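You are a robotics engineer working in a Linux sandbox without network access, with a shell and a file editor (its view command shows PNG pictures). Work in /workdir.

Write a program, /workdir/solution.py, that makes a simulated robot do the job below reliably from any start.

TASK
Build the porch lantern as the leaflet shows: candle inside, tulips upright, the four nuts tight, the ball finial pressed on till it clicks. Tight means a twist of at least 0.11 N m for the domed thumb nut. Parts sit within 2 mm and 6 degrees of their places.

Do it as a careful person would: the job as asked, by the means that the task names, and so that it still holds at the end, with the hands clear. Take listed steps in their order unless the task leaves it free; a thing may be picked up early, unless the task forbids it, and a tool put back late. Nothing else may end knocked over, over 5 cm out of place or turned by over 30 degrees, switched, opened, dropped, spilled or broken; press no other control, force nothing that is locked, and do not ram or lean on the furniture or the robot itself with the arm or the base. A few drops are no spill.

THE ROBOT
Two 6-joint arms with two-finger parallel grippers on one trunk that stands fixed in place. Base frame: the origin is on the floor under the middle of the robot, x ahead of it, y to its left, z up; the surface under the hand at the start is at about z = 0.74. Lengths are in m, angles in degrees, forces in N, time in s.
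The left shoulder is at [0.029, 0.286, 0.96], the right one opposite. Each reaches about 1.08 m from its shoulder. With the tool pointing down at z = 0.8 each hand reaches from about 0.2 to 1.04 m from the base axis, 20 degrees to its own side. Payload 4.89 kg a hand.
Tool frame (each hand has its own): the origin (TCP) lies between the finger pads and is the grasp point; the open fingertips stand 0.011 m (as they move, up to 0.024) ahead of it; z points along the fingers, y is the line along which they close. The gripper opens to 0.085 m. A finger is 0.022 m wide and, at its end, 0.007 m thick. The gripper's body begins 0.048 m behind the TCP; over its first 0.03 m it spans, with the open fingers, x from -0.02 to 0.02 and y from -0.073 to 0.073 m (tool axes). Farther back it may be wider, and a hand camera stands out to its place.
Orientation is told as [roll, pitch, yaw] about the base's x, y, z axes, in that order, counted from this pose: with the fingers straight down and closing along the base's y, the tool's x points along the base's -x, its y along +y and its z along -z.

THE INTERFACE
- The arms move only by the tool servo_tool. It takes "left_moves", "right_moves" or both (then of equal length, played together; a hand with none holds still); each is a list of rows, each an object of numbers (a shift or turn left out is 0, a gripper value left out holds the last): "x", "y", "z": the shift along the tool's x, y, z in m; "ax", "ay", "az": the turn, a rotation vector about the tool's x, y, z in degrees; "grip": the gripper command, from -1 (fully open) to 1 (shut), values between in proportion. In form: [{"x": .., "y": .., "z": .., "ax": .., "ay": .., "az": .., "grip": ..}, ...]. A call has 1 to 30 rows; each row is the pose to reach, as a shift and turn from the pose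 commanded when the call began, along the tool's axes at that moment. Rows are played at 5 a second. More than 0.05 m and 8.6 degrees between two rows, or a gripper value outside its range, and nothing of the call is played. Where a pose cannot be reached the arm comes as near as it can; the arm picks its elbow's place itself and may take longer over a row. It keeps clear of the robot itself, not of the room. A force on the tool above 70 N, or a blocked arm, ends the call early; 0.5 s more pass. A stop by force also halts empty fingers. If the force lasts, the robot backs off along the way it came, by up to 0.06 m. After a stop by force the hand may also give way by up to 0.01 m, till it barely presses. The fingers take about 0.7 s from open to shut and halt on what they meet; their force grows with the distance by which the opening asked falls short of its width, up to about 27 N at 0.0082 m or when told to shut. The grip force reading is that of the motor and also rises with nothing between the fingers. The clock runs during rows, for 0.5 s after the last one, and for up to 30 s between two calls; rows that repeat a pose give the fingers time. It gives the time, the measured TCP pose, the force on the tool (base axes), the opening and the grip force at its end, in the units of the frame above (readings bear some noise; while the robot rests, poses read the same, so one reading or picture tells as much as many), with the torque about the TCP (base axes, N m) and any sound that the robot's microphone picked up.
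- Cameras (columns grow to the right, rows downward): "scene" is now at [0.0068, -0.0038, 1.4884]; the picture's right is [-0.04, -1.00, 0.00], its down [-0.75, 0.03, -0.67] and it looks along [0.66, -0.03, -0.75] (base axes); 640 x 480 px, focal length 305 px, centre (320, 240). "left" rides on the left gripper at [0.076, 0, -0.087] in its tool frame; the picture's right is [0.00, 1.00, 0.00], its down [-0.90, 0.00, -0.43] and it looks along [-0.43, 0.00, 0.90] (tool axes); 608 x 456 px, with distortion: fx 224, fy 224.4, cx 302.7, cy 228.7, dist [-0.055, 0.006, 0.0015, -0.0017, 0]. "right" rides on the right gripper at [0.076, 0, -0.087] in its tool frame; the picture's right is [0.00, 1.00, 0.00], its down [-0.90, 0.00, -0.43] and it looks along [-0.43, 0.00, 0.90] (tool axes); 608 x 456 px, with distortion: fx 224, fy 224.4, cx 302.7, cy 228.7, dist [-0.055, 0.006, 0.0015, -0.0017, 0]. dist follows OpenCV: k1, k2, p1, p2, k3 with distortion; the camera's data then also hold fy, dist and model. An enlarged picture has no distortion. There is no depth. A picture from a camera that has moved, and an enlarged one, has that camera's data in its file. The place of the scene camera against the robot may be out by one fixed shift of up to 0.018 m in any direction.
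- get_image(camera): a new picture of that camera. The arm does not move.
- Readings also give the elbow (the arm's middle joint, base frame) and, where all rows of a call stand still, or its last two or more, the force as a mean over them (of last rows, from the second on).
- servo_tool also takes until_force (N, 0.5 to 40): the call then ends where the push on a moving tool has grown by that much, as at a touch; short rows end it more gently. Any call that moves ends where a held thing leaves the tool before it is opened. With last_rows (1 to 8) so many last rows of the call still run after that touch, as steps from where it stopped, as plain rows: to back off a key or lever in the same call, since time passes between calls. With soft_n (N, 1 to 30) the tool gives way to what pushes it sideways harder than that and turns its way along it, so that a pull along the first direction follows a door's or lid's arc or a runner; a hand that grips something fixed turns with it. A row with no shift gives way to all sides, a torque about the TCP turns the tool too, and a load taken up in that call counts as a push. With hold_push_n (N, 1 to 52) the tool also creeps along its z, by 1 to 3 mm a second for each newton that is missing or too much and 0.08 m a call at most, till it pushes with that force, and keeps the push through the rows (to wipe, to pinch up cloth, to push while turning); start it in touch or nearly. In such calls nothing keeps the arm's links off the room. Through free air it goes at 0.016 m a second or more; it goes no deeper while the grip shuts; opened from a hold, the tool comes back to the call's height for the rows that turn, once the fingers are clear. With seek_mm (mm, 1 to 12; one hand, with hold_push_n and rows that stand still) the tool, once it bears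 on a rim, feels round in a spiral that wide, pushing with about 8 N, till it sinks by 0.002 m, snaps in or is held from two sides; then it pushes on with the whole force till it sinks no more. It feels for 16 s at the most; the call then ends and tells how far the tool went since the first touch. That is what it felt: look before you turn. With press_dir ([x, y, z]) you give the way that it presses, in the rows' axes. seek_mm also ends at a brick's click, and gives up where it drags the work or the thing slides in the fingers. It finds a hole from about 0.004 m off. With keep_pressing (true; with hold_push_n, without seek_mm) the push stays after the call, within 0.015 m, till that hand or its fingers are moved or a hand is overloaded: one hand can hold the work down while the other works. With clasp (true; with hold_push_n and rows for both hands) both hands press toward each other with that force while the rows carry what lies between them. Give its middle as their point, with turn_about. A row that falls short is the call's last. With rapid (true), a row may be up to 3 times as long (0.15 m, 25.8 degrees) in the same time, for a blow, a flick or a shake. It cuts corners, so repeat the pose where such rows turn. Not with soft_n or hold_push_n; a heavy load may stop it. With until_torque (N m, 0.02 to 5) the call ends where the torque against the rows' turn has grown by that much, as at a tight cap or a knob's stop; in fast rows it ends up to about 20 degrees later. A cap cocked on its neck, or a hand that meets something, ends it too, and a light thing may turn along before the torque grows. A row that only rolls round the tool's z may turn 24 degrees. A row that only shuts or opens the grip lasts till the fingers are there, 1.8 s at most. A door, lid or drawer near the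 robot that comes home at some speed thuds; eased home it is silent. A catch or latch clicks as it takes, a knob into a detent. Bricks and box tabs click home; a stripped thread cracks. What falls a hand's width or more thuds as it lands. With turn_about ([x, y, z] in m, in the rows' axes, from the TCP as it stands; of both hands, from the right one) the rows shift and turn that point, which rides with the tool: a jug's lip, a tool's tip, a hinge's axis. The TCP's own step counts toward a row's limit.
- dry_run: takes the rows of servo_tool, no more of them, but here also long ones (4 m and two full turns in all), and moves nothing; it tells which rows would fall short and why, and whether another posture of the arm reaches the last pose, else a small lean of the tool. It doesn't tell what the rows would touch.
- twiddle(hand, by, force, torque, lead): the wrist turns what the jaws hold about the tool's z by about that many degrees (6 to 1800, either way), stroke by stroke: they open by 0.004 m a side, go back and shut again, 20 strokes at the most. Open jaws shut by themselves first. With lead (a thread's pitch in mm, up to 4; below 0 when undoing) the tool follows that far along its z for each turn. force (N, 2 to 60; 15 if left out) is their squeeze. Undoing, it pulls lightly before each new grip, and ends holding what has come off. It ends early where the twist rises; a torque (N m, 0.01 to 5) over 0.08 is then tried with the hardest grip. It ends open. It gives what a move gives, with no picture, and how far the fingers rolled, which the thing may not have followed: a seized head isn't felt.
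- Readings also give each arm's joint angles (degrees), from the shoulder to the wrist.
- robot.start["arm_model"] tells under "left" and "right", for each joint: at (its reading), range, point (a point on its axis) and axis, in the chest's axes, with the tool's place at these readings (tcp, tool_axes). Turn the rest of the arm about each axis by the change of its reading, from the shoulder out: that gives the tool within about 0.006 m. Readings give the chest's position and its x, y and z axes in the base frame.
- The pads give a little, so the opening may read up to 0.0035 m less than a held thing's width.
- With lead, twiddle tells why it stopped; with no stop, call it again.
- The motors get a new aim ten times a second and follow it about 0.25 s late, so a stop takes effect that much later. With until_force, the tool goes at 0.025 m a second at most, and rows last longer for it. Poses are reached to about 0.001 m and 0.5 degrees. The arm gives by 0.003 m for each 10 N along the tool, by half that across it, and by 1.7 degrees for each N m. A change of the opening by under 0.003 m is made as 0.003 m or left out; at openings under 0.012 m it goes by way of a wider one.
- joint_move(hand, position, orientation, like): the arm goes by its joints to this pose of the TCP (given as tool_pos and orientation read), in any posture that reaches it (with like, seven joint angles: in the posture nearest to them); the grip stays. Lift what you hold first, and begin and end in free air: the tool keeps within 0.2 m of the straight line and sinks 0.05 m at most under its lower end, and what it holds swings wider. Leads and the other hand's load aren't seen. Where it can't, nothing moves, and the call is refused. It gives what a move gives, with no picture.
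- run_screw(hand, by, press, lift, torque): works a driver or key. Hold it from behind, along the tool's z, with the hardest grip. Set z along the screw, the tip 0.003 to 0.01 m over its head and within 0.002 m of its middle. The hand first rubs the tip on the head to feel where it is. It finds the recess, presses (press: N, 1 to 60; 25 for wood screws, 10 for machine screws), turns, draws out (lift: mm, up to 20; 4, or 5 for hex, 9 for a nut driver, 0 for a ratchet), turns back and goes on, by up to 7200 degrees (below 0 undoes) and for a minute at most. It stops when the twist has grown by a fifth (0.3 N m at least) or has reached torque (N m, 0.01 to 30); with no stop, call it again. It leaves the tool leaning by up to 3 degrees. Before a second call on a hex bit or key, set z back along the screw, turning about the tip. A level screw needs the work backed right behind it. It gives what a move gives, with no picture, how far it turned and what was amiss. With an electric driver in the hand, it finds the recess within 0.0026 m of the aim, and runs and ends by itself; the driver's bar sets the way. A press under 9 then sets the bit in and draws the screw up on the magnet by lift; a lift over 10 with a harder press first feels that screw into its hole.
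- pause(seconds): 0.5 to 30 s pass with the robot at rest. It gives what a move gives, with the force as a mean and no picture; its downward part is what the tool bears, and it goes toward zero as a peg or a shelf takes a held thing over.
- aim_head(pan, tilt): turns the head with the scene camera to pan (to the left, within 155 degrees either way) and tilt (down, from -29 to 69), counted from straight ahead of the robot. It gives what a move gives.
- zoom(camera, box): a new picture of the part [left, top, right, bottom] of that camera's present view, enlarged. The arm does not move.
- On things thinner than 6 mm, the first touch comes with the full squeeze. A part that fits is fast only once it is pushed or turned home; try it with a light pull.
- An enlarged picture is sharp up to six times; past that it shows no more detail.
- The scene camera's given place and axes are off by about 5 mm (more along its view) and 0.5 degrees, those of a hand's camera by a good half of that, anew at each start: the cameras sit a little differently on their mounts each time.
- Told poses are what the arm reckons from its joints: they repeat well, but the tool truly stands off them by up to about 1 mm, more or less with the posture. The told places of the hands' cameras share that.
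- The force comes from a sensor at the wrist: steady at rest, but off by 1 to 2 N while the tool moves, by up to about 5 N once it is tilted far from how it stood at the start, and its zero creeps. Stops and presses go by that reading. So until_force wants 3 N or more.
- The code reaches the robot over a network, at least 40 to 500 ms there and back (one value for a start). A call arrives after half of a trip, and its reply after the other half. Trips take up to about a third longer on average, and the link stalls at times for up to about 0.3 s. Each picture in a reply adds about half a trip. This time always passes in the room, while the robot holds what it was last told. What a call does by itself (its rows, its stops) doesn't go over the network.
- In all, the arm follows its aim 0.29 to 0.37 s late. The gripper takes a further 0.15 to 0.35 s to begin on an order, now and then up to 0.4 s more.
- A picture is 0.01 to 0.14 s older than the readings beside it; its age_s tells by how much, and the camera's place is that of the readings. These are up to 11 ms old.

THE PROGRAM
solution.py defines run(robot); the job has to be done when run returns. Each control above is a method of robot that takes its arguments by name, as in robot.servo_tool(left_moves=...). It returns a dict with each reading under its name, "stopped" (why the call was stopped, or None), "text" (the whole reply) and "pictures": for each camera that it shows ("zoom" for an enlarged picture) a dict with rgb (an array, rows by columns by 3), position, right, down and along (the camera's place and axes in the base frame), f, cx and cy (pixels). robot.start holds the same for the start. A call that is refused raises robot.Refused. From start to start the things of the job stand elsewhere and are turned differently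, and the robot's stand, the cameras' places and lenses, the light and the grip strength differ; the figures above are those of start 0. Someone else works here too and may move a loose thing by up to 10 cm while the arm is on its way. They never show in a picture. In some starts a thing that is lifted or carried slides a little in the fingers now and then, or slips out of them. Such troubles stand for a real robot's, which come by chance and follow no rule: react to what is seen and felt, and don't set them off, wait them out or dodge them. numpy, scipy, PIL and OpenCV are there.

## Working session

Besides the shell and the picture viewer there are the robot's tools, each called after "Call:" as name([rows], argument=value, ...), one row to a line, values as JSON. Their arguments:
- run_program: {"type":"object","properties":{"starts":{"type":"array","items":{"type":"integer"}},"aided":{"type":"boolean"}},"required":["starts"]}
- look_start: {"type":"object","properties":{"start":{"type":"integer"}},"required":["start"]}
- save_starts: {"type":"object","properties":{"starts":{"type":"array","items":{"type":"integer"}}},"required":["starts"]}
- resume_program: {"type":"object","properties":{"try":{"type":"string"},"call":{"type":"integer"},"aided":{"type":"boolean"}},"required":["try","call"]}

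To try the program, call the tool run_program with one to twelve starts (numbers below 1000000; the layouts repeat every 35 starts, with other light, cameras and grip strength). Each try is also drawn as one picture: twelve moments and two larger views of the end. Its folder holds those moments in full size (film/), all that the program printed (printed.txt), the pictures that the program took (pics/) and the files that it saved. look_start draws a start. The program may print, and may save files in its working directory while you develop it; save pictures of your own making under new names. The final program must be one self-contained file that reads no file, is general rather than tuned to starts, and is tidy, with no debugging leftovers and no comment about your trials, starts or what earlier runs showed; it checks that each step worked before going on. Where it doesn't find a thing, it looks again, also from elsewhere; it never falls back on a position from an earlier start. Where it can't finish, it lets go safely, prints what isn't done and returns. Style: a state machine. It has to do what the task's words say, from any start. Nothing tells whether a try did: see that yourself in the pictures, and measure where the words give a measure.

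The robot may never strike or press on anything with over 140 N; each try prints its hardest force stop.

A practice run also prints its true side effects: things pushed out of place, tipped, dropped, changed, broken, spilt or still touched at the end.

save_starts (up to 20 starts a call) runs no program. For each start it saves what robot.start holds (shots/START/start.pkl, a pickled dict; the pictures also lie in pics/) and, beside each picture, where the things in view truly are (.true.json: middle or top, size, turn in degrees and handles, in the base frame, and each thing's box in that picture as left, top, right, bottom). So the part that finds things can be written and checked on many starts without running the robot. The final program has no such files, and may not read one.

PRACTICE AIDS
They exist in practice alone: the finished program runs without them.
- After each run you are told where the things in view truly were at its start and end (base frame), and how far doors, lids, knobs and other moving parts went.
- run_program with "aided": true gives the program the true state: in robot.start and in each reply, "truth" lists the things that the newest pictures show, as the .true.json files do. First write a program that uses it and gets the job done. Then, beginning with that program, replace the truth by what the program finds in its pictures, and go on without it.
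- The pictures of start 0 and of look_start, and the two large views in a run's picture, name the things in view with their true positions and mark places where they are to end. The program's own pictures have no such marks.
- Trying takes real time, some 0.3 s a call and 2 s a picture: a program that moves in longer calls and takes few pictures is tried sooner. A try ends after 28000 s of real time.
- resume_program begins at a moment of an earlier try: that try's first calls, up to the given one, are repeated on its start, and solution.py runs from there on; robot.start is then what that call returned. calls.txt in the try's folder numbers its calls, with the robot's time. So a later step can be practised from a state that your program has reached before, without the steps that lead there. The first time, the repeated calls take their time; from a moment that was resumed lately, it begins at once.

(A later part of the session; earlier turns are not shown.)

View /workdir/tmp/st1.png

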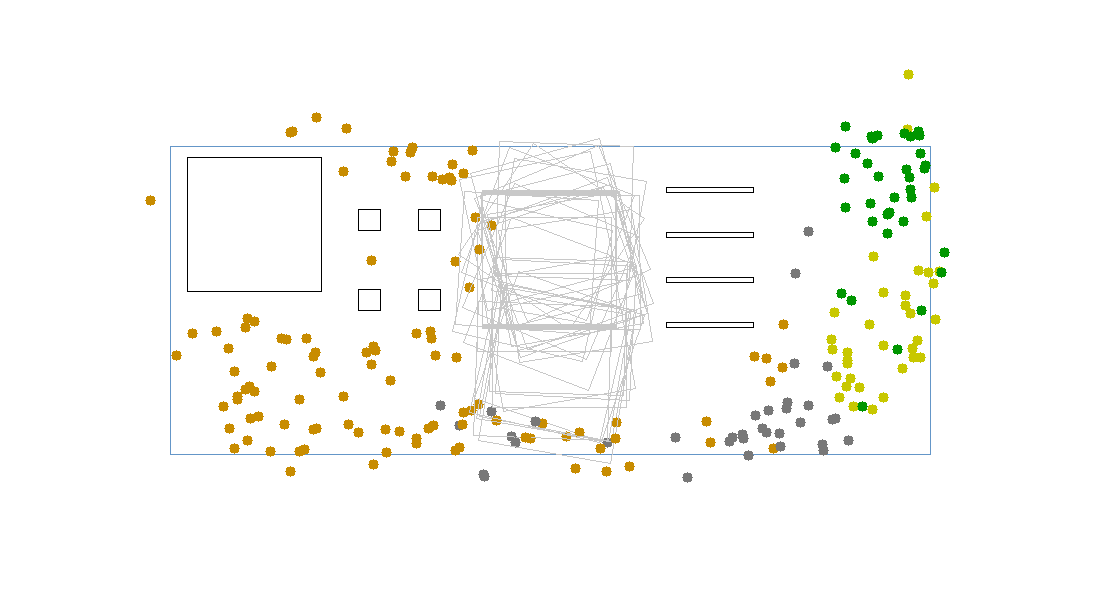

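```bash
cd /workdir; wc -l src/*; ls dev
```

```text
    15 src/0_head.py
   158 src/a_geometry.py
   229 src/b_shapes.py
   373 src/c_vision.py
   353 src/d_arm.py
   419 src/e_bench.py
   224 src/f_station.py
   234 src/g_plan.py
   492 src/h_job.py
  2497 total
cal1.py
col.py
devlib.py
dims.py
dims2.py
e1.py
e10.py
e11.py
e2.py
e3.py
e4.py
e5.py
e6.py
e7.py
e8.py
e9.py
explib.py
fake.py
fx.py
mc.py
miss.py
off.py
r1.py
r2.py
s1.py
st1.py
t1.py
t2.py
t3.py
t4.py
t5.py
t6.py
t7.py
t8.py
t9.py
t_col.py
t_col2.py
t_edge.py
t_fall.py
t_flip.py
t_h.py
t_lf.py
t_lf2.py
t_lf3.py
t_s.py
t_slide.py
t_tul.py
t_wb.py
t_wb2.py
tally.py
tidyrun.py
u1.py
u2.py
u3.py
u4.py
u5.py
u6.py
u7.py
u8.py
v1.py
v2.py
v3.py
v4.py
v5.py
v6.py
v7.py
```

```bash
cd /workdir; cat src/g_plan.py
```

```text
# ---------------------------------------------------------------- grips and places

SEAT = PLATE - RECESS
POST_TOP = SEAT + POST_LENGTH
DECK = POST_TOP + FRAME_THICKNESS
BACK = 50.0         # the last, straight stretch of the way to a part


@dataclass(eq=False)
class Slot:
    shape: Shape
    T: np.ndarray       # the part's seat in the base's frame
    entry: float        # how far over its seat the part first meets the lantern
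    sunk: float = 2.5   # a part that gets down to this height has found its place


def leaflet_order():
    """The steps of the leaflet; each is a list of places that may be filled in any order."""
    all_round = lambda shape, T, *depths: [Slot(shape, level(0, 0, 0, 90 * k) @ T, *depths) for k in range(4)]
    return [[Slot(HOLDER, level(0, 0, SEAT), RECESS, 1.6)],
            [Slot(CANDLE, level(0, 0, SEAT + 2.8), 15)],
            all_round(POST, level(50, 50, SEAT), ROD_TOP - SEAT, 1.6),
            all_round(PANEL, level(0, 50, PLATE), POST_TOP - PLATE, 7.0),
            [Slot(FRAME, level(0, 0, POST_TOP), ROD_TOP - POST_TOP)],
            all_round(NUT, level(50, 50, DECK), ROD_TOP - DECK, 7.5),
            [Slot(ROOF, level(0, 0, DECK - 8), 8, 3.5)],
            [Slot(FINIAL, level(0, 0, DECK - 8 + 53.2), 9.0, 7.0)]]


@dataclass
class Hold:
    """Where the fingers take a kind of part."""
    width: float
    gape: float         # the opening on the way in and out
    height: float       # where the fingers' middle line crosses the part's axis
    depth: float        # how far the fingertips reach past that point
    least_depth: float
    leans: tuple = (0, 15, 30)      # of the fingers to the part's axis, for fitting it; above 0 the camera is low
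    aside: tuple = (0,)


HOLDS = {HOLDER: Hold(43.8, 60, 14, 8, 2), CANDLE: Hold(38, 54, 36, 14, 3, (0, 15)),
         POST: Hold(22.2, 36, 104, 20, 1.5, (0, 15, 30, -15, -30)),
         PANEL: Hold(5.2, 20, 100, 20, 8, (0, 15, 30, 45, -15, -30)),
         FRAME: Hold(35, 50, 10, 16, 5, (0,), (49.5, -49.5)), NUT: Hold(16.2, 27, 10, 7, 0.5, (0,)),
         ROOF: Hold(17.9, 32, 50, 9, 4), FINIAL: Hold(21, 32, 18.5, 9, 3.5)}


@dataclass
class Grip:
    T: np.ndarray       # the tool's pose in the part's frame
    width: float
    gape: float


def grips(thing, floor, *leans):
    """Ways to take a part as it rests, with the fingertips just off the floor."""
    hold, round_grip = HOLDS[thing.shape], thing.shape.spin == 0 or thing.shape is ROOF
    spins = range(0, 360, 15 if round_grip and thing.tilt < 45 else 180 if thing.shape is PANEL else 90)
    out = []
    for lean, spin, aside in itertools.product(leans, spins, hold.aside):
        axes = upright(spin) @ turn(Y, -lean)
        across, closing, along = (thing.T[:3, :3] @ axes)[2]
        if along > -0.35 or abs(closing) > 0.45:
            continue
        height, cosine, sine = hold.height, np.cos(np.radians(lean)), abs(np.sin(np.radians(lean)))
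        for _ in range(2):
            centre = turn(Z, spin) @ (0, aside, height)
            room = apply(thing.T, centre)[2] - floor - 1.0 - 11 * abs(across) - (hold.width / 2 + 7) * abs(closing)
            depth = min(hold.depth - (11 * sine if thing.shape is ROOF else 0), room / -along)
            if abs(lean) < 75 and thing.shape is not FRAME:
                height = max(hold.height, 1.0 + depth * cosine + 11 * sine)
        if depth >= hold.least_depth:
            out.append(Grip(pose(centre + (depth - fingertip(hold.width)) * axes[:, 2], axes), hold.width, hold.gape))
    return out


def end_grips(thing, floor):
    """Ways to take a small lying part by its two ends."""
    out, length = [], 2 * thing.shape.middle[2]
    ways = ((0, 0), (20, 0), (-20, 0), (38, 0), (-38, 0), (0, 6), (0, -6))
    for (lean, aside), side in itertools.product(ways, (-90, 90)):
        axes = upright(thing.heading + side) @ turn(Y, -lean)
        depth = (thing.middle[2] - floor - 1.0 - 11 * abs(axes[2, 0])) / -axes[2, 2]
        T = pose(thing.middle + axes @ (aside, 0, depth - fingertip(length)), axes)
        if depth >= 2.0:
            out.append(Grip(inverse(thing.T) @ T, length, length + 13))
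    return out


def nips(thing, floor):
    """Ways to catch a small lying part with the very ends of the fingers: too weak to carry, enough to draw it."""
    out, hold = [], HOLDS[thing.shape]
    by_ends, by_sides = (thing.middle, 2 * thing.shape.middle[2]), (apply(thing.T, hold.height * Z), hold.width)
    for side, lean in itertools.product((0, 90, 180, 270), (0, 18, -18, 33, -33)):
        point, width = by_ends if side % 180 else by_sides
        axes = upright(thing.heading + side) @ turn(Y, lean)
        corner = axes @ (-9.5 * np.sign(round(axes[2, 0], 3)), 0, fingertip(width))
        T = pose((*point[:2], floor + 1.0 + 1.5 * abs(axes[2, 0])) - corner, axes)
        out.append(Grip(inverse(thing.T) @ T, width, width + 11))
    return out


def spun(shape, T, step=15):
    """All the poses that put a part in the same place."""
    return [T @ level(0, 0, 0, spin) for spin in range(0, 360, shape.spin or step)]


@dataclass
class Plan:
    arm: Arm
    thing: Thing
    grip: Grip
    goal: np.ndarray        # the part's pose when it is let go
    slot: Slot = None       # None if the part is only moved, to be taken anew
    worth: float = 0.0
    drawn: bool = False     # whether it stays on the bench all the way


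class Planner:
    """Chooses the arm, the grip and the way to put a part, so that nothing is touched."""

    def __init__(self, station, thing):
        self.station, self.bench, self.thing, self.hold = station, station.bench, thing, HOLDS[thing.shape]
        things, room = self.bench.things(thing), self.bench.room()
        self.things, self.room = Bodies(things), Bodies(room)
        self.all = {station.other(idle): Bodies(things + room + idle.parts(idle.home)) for idle in station.arms}

    def ease(self, arm, grip, part, back=0.0):
        """How well a hand keeps clear at the part, on its way there and while it lifts the part; None if it doesn't."""
        T, bottom = part @ grip.T, Thing(self.thing.shape, part).bottom
        hand = lambda P, sweep=None: Bodies(arm.hand(P, grip.gape), sweep)
        if hand(T).clearance(self.room, 0.3, 0.3) < 0.3 or hand(T).clearance(self.things, 1.0, 1.0) < 1.0:
            return None
        rise, raised = max(self.bench.skyline() + 16 - bottom, 30) * Z, shifted(T, 6 * Z)
        space = hand(raised, rise).clearance(self.things, 10.0, 2.0)
        if back and T[2, 2] > -0.999:
            space = hand(raised, -back * T[:3, 2]).clearance(self.things, space, 2.0)
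            space = hand(moved(T, z=-back), rise).clearance(self.things, space, 2.0)
        if space < 2.0:
            return None
        for P in [T, shifted(T, rise), shifted(T, 0.35 * rise)] + [moved(T, z=-back)] * bool(back):
            links = arm.links(P)
            if links is None or arm.shuns(P) or Bodies(links + [(WRIST, P)]).clearance(self.all[arm], 16, 16) < 16:
                return None
        roll, reach = abs(arm.chain.solve(T)[0][5]), norm((T[:3, 3] - arm.chain.points[0])[:2])
        across = max(0.0, arm.sign * (self.bench.mat[1, 3] - T[1, 3]))
        return space - roll / 120 - reach / 200 - across / 50

    def takes(self, arms, ways, *leans, at=None):
        """Those of the ways to grip the part that are clear, with their worth, the best first."""
        thing, out, top = self.thing if at is None else Thing(self.thing.shape, at), [], self.bench.mat[2, 3]
        for floor in sorted(set(self.bench.floor(thing.middle + circle(25, 0, count=8)))) + [top + PLATE + 1]:
            if floor <= top or (not out and (thing.bottom > top + 14 or 10 < thing.tilt < 87)):
                for arm, grip in itertools.product(arms, ways(thing, floor, *leans)):
                    ease = self.ease(arm, grip, thing.T, BACK)
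                    if ease is not None:
                        out.append((ease + (top - floor) / 8, arm, grip))
        return sorted(out, key=lambda take: -take[0])

    def puts(self, arm, grip, goals):
        """The part's goal poses that are clear for a grip, with their worth, the best first."""
        eases = [(self.ease(arm, grip, goal), goal) for goal in goals]
        return sorted((put for put in eases if put[0] is not None), key=lambda put: -put[0])

    def fitting(self, arms, slot, ways=grips):
        """A plan that takes the part straight to its slot."""
        if self.thing.tilt > 40:
            return None
        best = None
        for lean in self.hold.leans:
            plans = []
            for ease, arm, grip in self.takes(arms, ways, lean):
                if len(plans) < 8 and (slot.shape.spin or all(plan.arm is not arm for plan in plans)):
                    for more, goal in self.puts(arm, grip, spun(slot.shape, self.bench.base @ slot.T))[:1]:
                        plans.append(Plan(arm, self.thing, grip, goal, slot, ease + more - abs(lean) / 3))
            best = max(filter(None, plans + [best]), key=lambda plan: plan.worth, default=None)
            if best and best.worth > 5:
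                break
        return best

    def raising_leans(self):
        """The leans with which a lying part can be stood up, the best first."""
        return (-65, -72) if self.thing.shape is ROOF else (-55, -62, 40, -48, -68, 33)

    def setting_down(self, arm, grip, tilt):
        """A pose on a free spot of the mat in which a held part can be left, and taken again for its next move."""
        shape, arms = self.thing.shape, self.station.arms
        for spot in self.bench.free_spots(self.thing, tilt):
            rests = [shifted(resting(shape, tilt, heading), spot) for heading in range(0, 360, 30)]
            for ease, goal in self.puts(arm, grip, rests):
                again = self.takes(arms, grips, self.raising_leans()[0] if tilt else 0, at=goal)
                if again and again[0][0] > 0:
                    return ease, goal
        return None

    def staging(self, arms):
        """A plan that stands the part up on a free spot or, where it is too cramped for that, moves it there."""
        lying = LYING.get(self.thing.shape, 90.0)
        if self.thing.tilt < 40:
            rounds = [((0, 15, -15, 30, -30), 0.0)]
        else:
            rounds = [((lean,), 0.0) for lean in self.raising_leans()]
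            rounds += [((lean, -lean), lying) for lean in (90, 75, 105, 120, 135)]
            rounds += [((), lying)] * (self.thing.shape in SMALL)
        for rank, (leans, tilt) in enumerate(rounds):
            for ease, arm, grip in self.takes(arms, grips if leans else end_grips, *leans)[:4]:
                put = self.setting_down(arm, grip, tilt)
                if put:
                    return Plan(arm, self.thing, grip, put[1], None, ease + put[0] - 100 - 3 * rank)
        return None

    def drawing(self, arms):
        """A plan that draws a small lying part away from whatever keeps the fingers from getting round it."""
        thing, bench = self.thing, self.bench
        if thing.shape not in SMALL:
            return None
        shifts = np.concatenate([circle(distance, 0) for distance in (20, 35)])
        shifts = shifts[np.argsort(-bench.room_at(thing.middle + shifts, thing))][:10]
        body = lambda sweep: Bodies([(thing.shape.solids, thing.T)], sweep).clearance(self.things, 1.0)
        for shift, (ease, arm, grip) in itertools.product(shifts, self.takes(arms, nips)):
            goal, hand = shifted(thing.T, shift), Bodies(arm.hand(thing.T @ grip.T, grip.width), shift)
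            level_way = np.ptp(bench.floor(thing.middle + np.outer(np.linspace(0, 1, 8), shift))) == 0
            if level_way and body(shift) > body(None) - 1 and hand.clearance(self.things, 0.5) >= 0.5 \
                    and hand.clearance(self.room, 0.2) >= 0.2 and self.puts(arm, grip, [goal]):
                return Plan(arm, thing, grip, goal, None, ease - 200, True)
        return None

    def plan(self, arms, slot=None):
        plan = (slot and self.fitting(arms, slot)) or self.staging(arms) or self.drawing(arms)
        if plan is None and self.thing.shape is POST and self.thing.tilt > 60:
            self.thing.T = end_over_end(POST, self.thing.T)
            plan = self.staging(arms)
        return plan
```

```bash
cd /workdir; cat src/h_job.py
```

```text
# ---------------------------------------------------------------- the job

TOUCH, FIRM = 4.0, 10.0     # N
PRESS = 32.0                # N, the most that the finial is pressed with
PITCH = 0.8                 # of the rods' thread
TIGHT, SNUG, AMPLE = 0.11, 0.13, 0.15       # N m: the twist that a nut needs, the one aimed at, and the most tried
SETBACKS = 12               # that are put up with for one place of the lantern
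FEELERS = np.array([(0, 0), (0, 0), (1, 0), (-1, 0), (0, 1), (0, -1), (1.8, 0), (-1.8, 0)])     # in the tool's x, y


class Job:
    """The state machine. Each state is a method that returns the next one, or None at the end."""

    def __init__(self, robot):
        self.station = Station(robot)
        self.bench = self.station.bench
        self.steps = leaflet_order()
        self.slot = self.plan = None
        self.views = []         # close pictures of the part that is about to be taken
        self.approaches = 0     # times that it lay otherwise than the fingers had come for it
        self.clearings = 0      # times that a part was moved away from the lantern before its turn
        self.setbacks = 0       # troubles since a part was last fitted
        self.misses = 0         # times that the held part has missed its place
        self.hunts = 0          # searches since a part was last lost or fitted
        self.proud = 0.0        # how far over its seat the part at hand was last seen
        self.fast = False       # whether the nut at hand is tight, or the finial has clicked

    def advance(self, state):
        try:
            return state()
        except (Trouble, ArithmeticError, LookupError, ValueError, cv2.error) as trouble:
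            log(f"{state.__name__}: {trouble}")
            note("" if isinstance(trouble, Trouble) else "EXCEPTION " + traceback.format_exc())
            self.setbacks += 1
            if state in (self.abort, self.finish):
                return self.report
            return self.abort if self.setbacks > SETBACKS + 3 else self.recover

    @property
    def arm(self):
        return self.plan.arm

    @property
    def held(self):
        """The part in the hand, where it is now."""
        return Thing(self.arm.held.shape, self.arm.T @ self.arm.held.T)

    def survey(self):
        self.station.find_mat()
        self.station.survey()
        return self.choose

    def choose(self):
        """Picks the next place to fill, and a part that is handy for it and least needed for the others."""
        self.steps = [step for step in self.steps if step]
        if not self.steps or self.setbacks > SETBACKS:
            return self.finish
        self.slot = max(self.steps[0], key=lambda slot: (self.bench.base @ slot.T)[0, 3])
        things = [thing for thing in self.bench.loose if thing.shape is self.slot.shape]
        if self.bench.lost or not things:
            return self.hunt
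        if self.clearing():
            return self.locate
        arms, planners = self.station.arms, [Planner(self.station, thing) for thing in things]
        plans = list(filter(None, (planner.plan(arms, self.slot) for planner in planners)))
        if not plans:
            self.station.unbar()
            self.bench.lose(things[0])
            self.plan = None
            raise Trouble(f"no way to take a {self.slot.shape.name}")
        uses = {planner.thing: sum(bool(planner.fitting(arms, slot)) for slot in self.steps[0] if slot is not self.slot)
                for planner in planners}
        self.plan, self.misses = max(plans, key=lambda plan: plan.worth - 10 * uses[plan.thing]), 0
        return self.locate

    def clearing(self):
        """Plans to move a small part that the lantern would shut in as it grows; tells whether there is one."""
        for thing in self.bench.crowded() if self.slot.shape not in SMALL and self.clearings < 8 else ():
            self.plan = Planner(self.station, thing).plan(self.station.arms)
            if self.plan:
                self.clearings += 1
                return True
        return False

    def hunt(self):
        """Looks for missing parts: round where they were last seen, and then all over the bench."""
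        station, bench = self.station, self.bench
        if bench.lost:
            spot = bench.lost.pop().middle * (1, 1, 0) + bench.mat[2, 3] * Z
            views = station.overviews(spot, 190, (0, 110 * np.sign(spot[1] - bench.base[1, 3])))
            places = lambda shape: bench.around(spot, 150, step_for(shape))
        else:
            self.hunts += 1
            if self.hunts > 4:
                return self.finish
            yaw = (0, 100, -100, 50)[self.hunts - 1]
            views = [view for x, y in itertools.product((-90, 90), (-330, -110, 110, 330))
                     for view in station.overviews(apply(bench.mat, (x, y, 0)), 170, (yaw,))]
            places = lambda shape: bench.everywhere(step_for(shape), 120)
        bench.verify(views)
        for shape in KIT:
            bench.search(views, shape, places(shape), True, PLAUSIBLE if shape in SMALL or self.hunts > 2 else SURE)
        bench.lost = [thing for thing in bench.lost if bench.missing(thing.shape)]
        return self.choose

    def locate(self):
        """Measures the part from above, with the hand that is to take it."""
        station, arm, thing = self.station, self.station.employ(self.arm), self.plan.thing
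        yaw = yaw_of(thing.T @ self.plan.grip.T) + 180 - yaw_of(self.bench.mat)
        self.views, self.approaches = station.peer(arm, thing, yaw), 0
        if self.views:
            station.measure(self.views, thing)
        return self.approach

    def approach(self):
        """Brings the fingers just before the part and measures it again; if it lies otherwise, they come anew."""
        station, arm, thing = self.station, self.arm, self.plan.thing
        plan = Planner(station, thing).plan([arm], self.slot if self.slot.shape is thing.shape else None)
        if plan is None:
            raise Trouble(f"no way to take the {thing.shape.name}")
        self.plan, planned, take = plan, thing.T, thing.T @ plan.grip.T
        note("plan", "fit" if plan.slot else "stage", desc(plan.grip.T), desc(take), plan.worth)
        arm.set_opening(plan.grip.gape)
        station.travel(arm, moved(take, z=-BACK))
        self.views = station.measure(self.views[-2:] + [arm.look(around(thing, 10))], thing)
        if not thing.shape.spin:
            thing.T = pose(thing.T[:3, 3], swing(planned[:3, 2], thing.T[:3, 2]) @ planned[:3, :3])
        distance, angle = gap(take, thing.T @ plan.grip.T)
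        if distance < 5 and angle < 12:
            return self.grasp
        self.approaches += 1
        if self.approaches == 3:
            raise Trouble(f"the {thing.shape.name} keeps shifting")
        return self.approach

    def grasp(self):
        arm, thing, grip = self.arm, self.plan.thing, self.plan.grip
        take = thing.T @ grip.T
        arm.settle(moved(take, z=-BACK), 0.8)
        near = moved(take, z=-4)
        touched = arm.play(arm.line(near, 4.5) + arm.line(take, 1.5, near) + [take], until_force=TOUCH)
        note("met" if touched else "free", desc(inverse(take) @ arm.T))
        if touched and gap(arm.T, take)[0] > 2.5:
            arm.barred.append(take)
            raise Trouble(f"the fingers met something on the way to the {thing.shape.name}")
        arm.shut_on(grip.width)
        note("grasp", arm.read("grip_force"), arm.opening, grip.width, arm.force, desc(inverse(take) @ arm.T))
        self.take_over()
        return self.draw if self.plan.drawn else self.lift

    def take_over(self):
        """Makes sure that the fingers hold the part, and counts it as held from now on."""
        arm, thing = self.arm, self.plan.thing
        if not self.gripping():
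            raise Trouble(f"the fingers missed the {thing.shape.name}")
        self.bench.loose.remove(thing)
        arm.taken = inverse(arm.T) @ thing.T
        arm.held = Thing(thing.shape, arm.taken)

    def draw(self):
        """Draws the gripped part along the bench, to where there is more room round it."""
        self.arm.go(shifted(self.arm.T, (self.plan.goal - self.held.T)[:3, 3] * (1, 1, 0) + 0.5 * Z), 4)
        return self.leave

    def lift(self):
        self.arm.go(shifted(self.arm.T, 30 * Z), 10)
        self.station.measure_held(self.arm)
        if self.has_slid():
            return self.put_back
        return self.carry if self.plan.slot else self.set_down

    def put_back(self):
        """Lowers a part that has slid far down in the fingers to where it was, to take it anew."""
        arm, was = self.arm, self.plan.thing.T
        drop = self.held.T[2, 3] - was[2, 3]
        arm.play(arm.line(shifted(arm.T, -(drop + 5) * Z), 1.2), until_force=TOUCH)
        if self.held.T[2, 3] > was[2, 3] + 12:
            arm.go(shifted(arm.T, 20 * Z), 10)
            return self.carry if self.plan.slot else self.set_down
        self.plan.goal = was
        return self.leave

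    def gripping(self):
        return -3.5 < self.arm.opening - self.plan.grip.width < 2.5

    def has_slid(self):
        """Whether the part has slid or swung so far in the fingers that it is worth taking it anew."""
        distance, angle = gap(inverse(self.arm.taken), self.plan.grip.T)
        return (distance > 8 or angle * self.arm.held.shape.radius > 160) and self.setbacks < SETBACKS / 2

    def planner(self):
        """A planner for the part in the hand, and the grip that it now has."""
        grip = self.plan.grip
        return Planner(self.station, self.held), Grip(inverse(self.arm.held.T), grip.width, grip.gape)

    def carry(self):
        (planner, grip), slot = self.planner(), self.slot
        puts = planner.puts(self.arm, grip, spun(slot.shape, self.bench.base @ slot.T))
        if not puts:
            raise Trouble(f"no way to put the {slot.shape.name}")
        self.plan.goal = inverse(self.bench.base) @ puts[0][1]
        clear = self.bench.skyline() - (self.bench.base @ slot.T)[2, 3]
        if not self.station.try_travel(self.arm, self.over_seat(clear + 28)):
            self.station.travel(self.arm, self.over_seat(clear + 15))
        return self.align

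    def over_seat(self, height):
        """The tool pose that has the held part at a height over its seat."""
        feeler = self.arm.T[:3, :2] @ FEELERS[self.misses % len(FEELERS)] * (1, 1, 0)
        return shifted(self.bench.base @ self.plan.goal, height * Z + feeler) @ inverse(self.arm.held.T)

    def height(self):
        return float(self.held.T[2, 3] - (self.bench.base @ self.slot.T)[2, 3])

    def align(self):
        """Looks at the part and its place together, until the part hangs right over it."""
        arm, slot = self.arm, self.slot
        for _ in range(5):
            self.station.measure_both(arm, slot.T[:3, 3] + slot.entry * Z)
            if slot.shape is PANEL and self.has_slid():
                return self.set_aside
            goal, over = self.over_seat(slot.entry + 5), self.height() - slot.entry
            aside, angle = norm((self.held.T - goal @ arm.held.T)[:2, 3]), gap(arm.T, goal)[1]
            note("align", aside, angle, over)
            if over > 50:
                arm.settle(self.over_seat(self.height()), 1.5)
                arm.go(self.over_seat(slot.entry + 25), 12)
                continue
            if over < 3:
                arm.go(shifted(arm.T, (6 - over) * Z))
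            arm.settle(goal, 0.4)
            if aside < 2.5 and angle < 1.5:
                return self.insert
        raise Trouble(f"the {slot.shape.name} could not be lined up")

    def lower(self, force, *stretches):
        """Lowers the held part through (height over its seat, step) till it meets a force; tells whether it did."""
        poses, start = [], self.arm.T
        for height, step in stretches:
            if self.over_seat(height)[2, 3] < start[2, 3]:
                poses += self.arm.line(self.over_seat(height), step, start)
                start = poses[-1]
        stop = self.arm.play(poses + [start], until_force=force)
        note("lower", bool(stop), round(self.height(), 2), self.arm.force, self.arm.read("torque"))
        return bool(stop)

    def insert(self):
        """Feels the part into its place; if it lands on a rim, it goes up again to be lined up anew."""
        slot = self.slot
        self.arm.heard, self.fast, engaged = "", False, slot.entry - 12
        if engaged > 6:
            if not self.lower(TOUCH, (engaged, 1.6)) or self.height() < engaged + 6:
                for _ in range(3):
                    if self.height() > slot.sunk and self.gripping():
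                        self.lower(FIRM, (5, 5.0), (-4, 1.5))
        elif self.lower(TOUCH, (-4, 1.2)) and slot.shape is NUT and slot.sunk < self.height() < slot.entry - 0.5:
            self.lower(FIRM, (-4, 1.2))
        if not self.gripping():
            return self.release
        if self.height() > slot.sunk:
            return self.missed
        return {NUT: self.run_down, FINIAL: self.press}.get(slot.shape, self.release)

    def missed(self):
        arm, slot = self.arm, self.slot
        self.misses += 1
        if self.misses % len(FEELERS) == 0:
            raise Trouble(f"the {slot.shape.name} sticks {self.height():.1f} mm over its seat")
        arm.go(shifted(arm.T, (slot.entry + 8 - self.height()) * Z), 8)
        return self.align

    def twist(self, angle, torque, lead=0.0):
        """Turns the nut between the fingers, and tells whether it has stood the torque."""
        reply = self.arm.call("twiddle", hand=self.arm.side, by=angle, force=27, torque=torque, lead=lead)
        note("twiddle", angle, torque, reply["fingers rolled"], reply["strokes"], reply["stopped"])
        return "torque asked" in (reply["stopped"] or "")

    def run_down(self):
        """Runs the nut down its rod, until it bears on the frame."""
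        self.arm.held = None
        for _ in range(4):
            if self.twist(1800, SNUG, PITCH):
                break
        return self.release

    def tighten(self):
        """Turns the nut on until the wrist feels that it is tight."""
        self.straddle(0.0)
        felt = 0.0
        for angle in (30, 90, 270, 720):
            if felt < SNUG:
                self.twist(angle, AMPLE)
                felt = max(felt, self.strain())
        log(f"the nut stands {felt:.2f} N m")
        self.fast = felt >= TIGHT
        self.setbacks += not self.fast
        return self.release

    def strain(self):
        """Turns the nut in small steps with the hardest grip, and tells the greatest twist felt."""
        arm, felt = self.arm, []
        start, idle = arm.T, arm.read("torque")[2]
        arm.shut_on(self.plan.grip.width)
        for angle in range(3, 31, 3):
            arm.play([start @ level(0, 0, 0, angle)] * 2)
            felt.append(arm.read("torque")[2])
            if felt[-1] - idle > AMPLE:
                break
        note("strain", arm.read("grip_force"), idle, np.array(felt))
        arm.set_opening(self.plan.grip.gape)
        note("unloaded", arm.read("torque")[2])
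        return max(felt) - (idle + arm.read("torque")[2]) / 2

    def ease_off(self):
        """Turns a nut that has stuck high on its rod back a little, to run it down anew."""
        self.setbacks += 1
        self.straddle(self.proud)
        self.twist(-200, 2 * AMPLE, -PITCH)
        return self.run_down

    def straddle(self, height):
        """Brings the open fingers round the nut on its rod, closing across the lantern's diagonal if they can."""
        arm, seat = self.arm, shifted(self.bench.base @ self.slot.T, height * Z)
        grip = grips(Thing(NUT, seat), seat[2, 3], 0)[0].T
        takes = [seat @ level(0, 0, 0, yaw) @ grip for yaw in (45, 225, 135, 315)]
        for take in sorted(takes[:2], key=lambda T: gap(T, arm.T)[1]) + takes[2:]:
            solved = arm.chain.solve(take)
            if solved and abs(solved[0][5]) < 135 and self.station.try_travel(arm, shifted(take, 33 * Z)):
                self.station.find_lantern(arm, self.slot)
                take = shifted(take, (self.bench.base @ self.slot.T - seat)[:3, 3] * (1, 1, 0))
                arm.settle(shifted(take, 20 * Z), 0.4)
                if not arm.play(arm.line(take, 3.0) + [take], until_force=TOUCH):
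                    return
        raise Trouble("no way to get round the nut")

    def press(self):
        """Pushes the finial on, as far as the fingers' hold on it allows."""
        self.lower(PRESS, (-6, 0.6))
        self.fast = self.arm.clicked
        return self.release

    def push_home(self):
        """Presses on the finial with the shut fingers till it clicks."""
        arm, seat = self.arm, self.bench.base @ self.slot.T
        crown = Thing(FINIAL, seat).top
        axes = swing(arm.T[:3, 2], -Z) @ arm.T[:3, :3]
        at = lambda height: pose((*seat[:2, 3], crown + fingertip(0) + height), axes)
        arm.set_opening(0)
        self.station.travel(arm, at(22))
        arm.settle(at(14), 0.6)
        pressed = arm.play(arm.line(at(-14), 1.0), until_force=PRESS)
        note("push", pressed, arm.heard, arm.T[2, 3] - at(0)[2, 3])
        self.fast = arm.clicked or bool(pressed)
        self.setbacks += not self.fast
        arm.go(at(25), 8)
        return self.release

    def let_go(self):
        arm = self.arm
        arm.set_opening(self.plan.grip.gape)
        arm.held = None
        arm.rise(50)

    def release(self):
        self.let_go()
        return self.check

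    def check(self):
        """Looks whether the part sits in its place; if it doesn't, it is taken anew."""
        bench, slot, shape = self.bench, self.slot, self.slot.shape
        best = self.station.measure_fitted(self.arm, slot)
        off = inverse(bench.base @ slot.T) @ best.T
        self.proud, in_line = off[2, 3], norm(off[:2, 3]) < 3.0 and angle_between(off[:3, 2], Z) < 5
        if best.merit < 0.3:
            bench.lose(Thing(shape, bench.base @ slot.T))
            raise Trouble(f"the {shape.name} is not in its place")
        if shape in SMALL and in_line and self.proud < slot.sunk and not self.fast:
            if self.setbacks > SETBACKS:
                return self.finish
            return self.push_home if shape is FINIAL else self.tighten if self.proud < 2.0 else self.ease_off
        if not in_line or self.proud > 3.5:
            bench.add(shape, best.T)
            raise Trouble(f"the {shape.name} does not sit right")
        bench.fitted.append(Thing(shape, slot.T))
        self.steps[0].remove(slot)
        self.setbacks = self.hunts = 0
        self.station.unbar()
        log(f"fitted a {shape.name}")
        return self.choose

    def set_down(self):
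        """Leaves the held part on a free spot of the mat, to be taken anew."""
        arm, goal = self.arm, self.plan.goal
        above = lambda height: shifted(goal, height * Z) @ inverse(arm.held.T)
        self.station.travel(arm, above(25))
        self.station.measure_held(arm)
        arm.go(above(6), 8)
        arm.play(arm.line(above(-12), 0.8), until_force=3.0)
        note("down", self.held.bottom - self.bench.mat[2, 3], arm.force)
        return self.leave

    def leave(self):
        shape = self.arm.held.shape
        self.plan.thing = self.bench.add(shape, unspun(shape, self.plan.goal))
        self.setbacks += 0.5
        if shape is PANEL and self.setbacks < SETBACKS:
            return self.regrip
        self.let_go()
        return self.choose

    def regrip(self):
        """Takes a standing panel anew without letting it topple: the fingers part a little and slide along it."""
        arm, thing = self.arm, self.plan.thing
        same_side = lambda *how: [grip for grip in grips(*how) if (thing.T @ grip.T)[:3, 1] @ arm.T[:3, 1] > 0]
        self.plan = Planner(self.station, thing).fitting([arm], self.slot, same_side) or self.plan
        arm.set_opening(13)
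        arm.held = None
        arm.go(thing.T @ self.plan.grip.T, 6)
        arm.shut_on(self.plan.grip.width)
        self.station.measure([arm.look(around(thing, 14))], thing)
        thing.T = shifted(thing.T, (self.bench.floor(thing.middle) - thing.bottom) * Z)
        self.take_over()
        return self.lift

    def recover(self):
        """Brings the working hand up and clear, and looks at what has become of things."""
        station, bench = self.station, self.bench
        if not bench.surveyed:
            return self.survey
        if self.plan is None:
            return self.choose
        arm, spot = self.arm, self.plan.thing.middle
        if arm.held and self.gripping():
            again = self.plan.slot and int(self.setbacks) % 2 and self.setbacks <= SETBACKS
            return self.retry if again else self.set_aside
        if arm.held:
            spot = self.held.middle
            bench.lose(self.held)
            arm.held = None
        if arm.T[2, 3] < bench.skyline() + 40:
            arm.set_opening(max(arm.opening, self.plan.grip.gape))
            arm.play(arm.line(shifted(arm.T, (bench.skyline() + 45 - arm.T[2, 3]) * Z), 12))
        self.plan = None
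        if not bench.lost:
            bench.verify(station.overviews(spot * (1, 1, 0) + bench.mat[2, 3] * Z, 190, (0,)))
        return self.choose

    def raise_load(self):
        self.arm.go(shifted(self.arm.T, max(self.bench.skyline() + 30 - self.held.bottom, 5) * Z), 8)

    def retry(self):
        """Looks round, and goes on with the part that is still in the hand."""
        self.raise_load()
        view = self.arm.look(apply(self.bench.base, rectangle(200, 200, 0)))
        view.blockers.append((self.arm.held.shape.solids, self.held.T, 2.0))
        self.bench.verify([view])
        return self.carry

    def set_aside(self):
        """Finds a spot for the part that is still in the hand."""
        self.raise_load()
        (planner, grip), shape = self.planner(), self.arm.held.shape
        put = planner.setting_down(self.arm, grip, 0.0) or planner.setting_down(self.arm, grip, LYING.get(shape, 90.0))
        if put is None:
            raise Trouble(f"no room to set the {shape.name} down")
        self.plan.goal, self.plan.slot = put[1], None
        return self.set_down

    def abort(self):
        """Lowers whatever is still in a hand till it rests on something, and lets it go."""
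        for arm in self.station.arms:
            if arm.held:
                drop = Thing(arm.held.shape, arm.T @ arm.held.T).bottom - self.bench.mat[2, 3] + MAT_THICKNESS
                arm.play(arm.line(shifted(arm.T, -drop * Z), 4.0), until_force=TOUCH)
                self.let_go()
        return self.finish

    def finish(self):
        for arm in self.station.arms if self.bench.mat is not None else ():
            self.station.park(arm)
        return self.report

    def report(self):
        undone = [slot.shape.name for step in self.steps for slot in step]
        log("not done: " + ", ".join(undone) if undone else "the lantern is built")


def run(robot):
    job = Job(robot)
    state = job.survey
    while state:
        state = job.advance(state)
```

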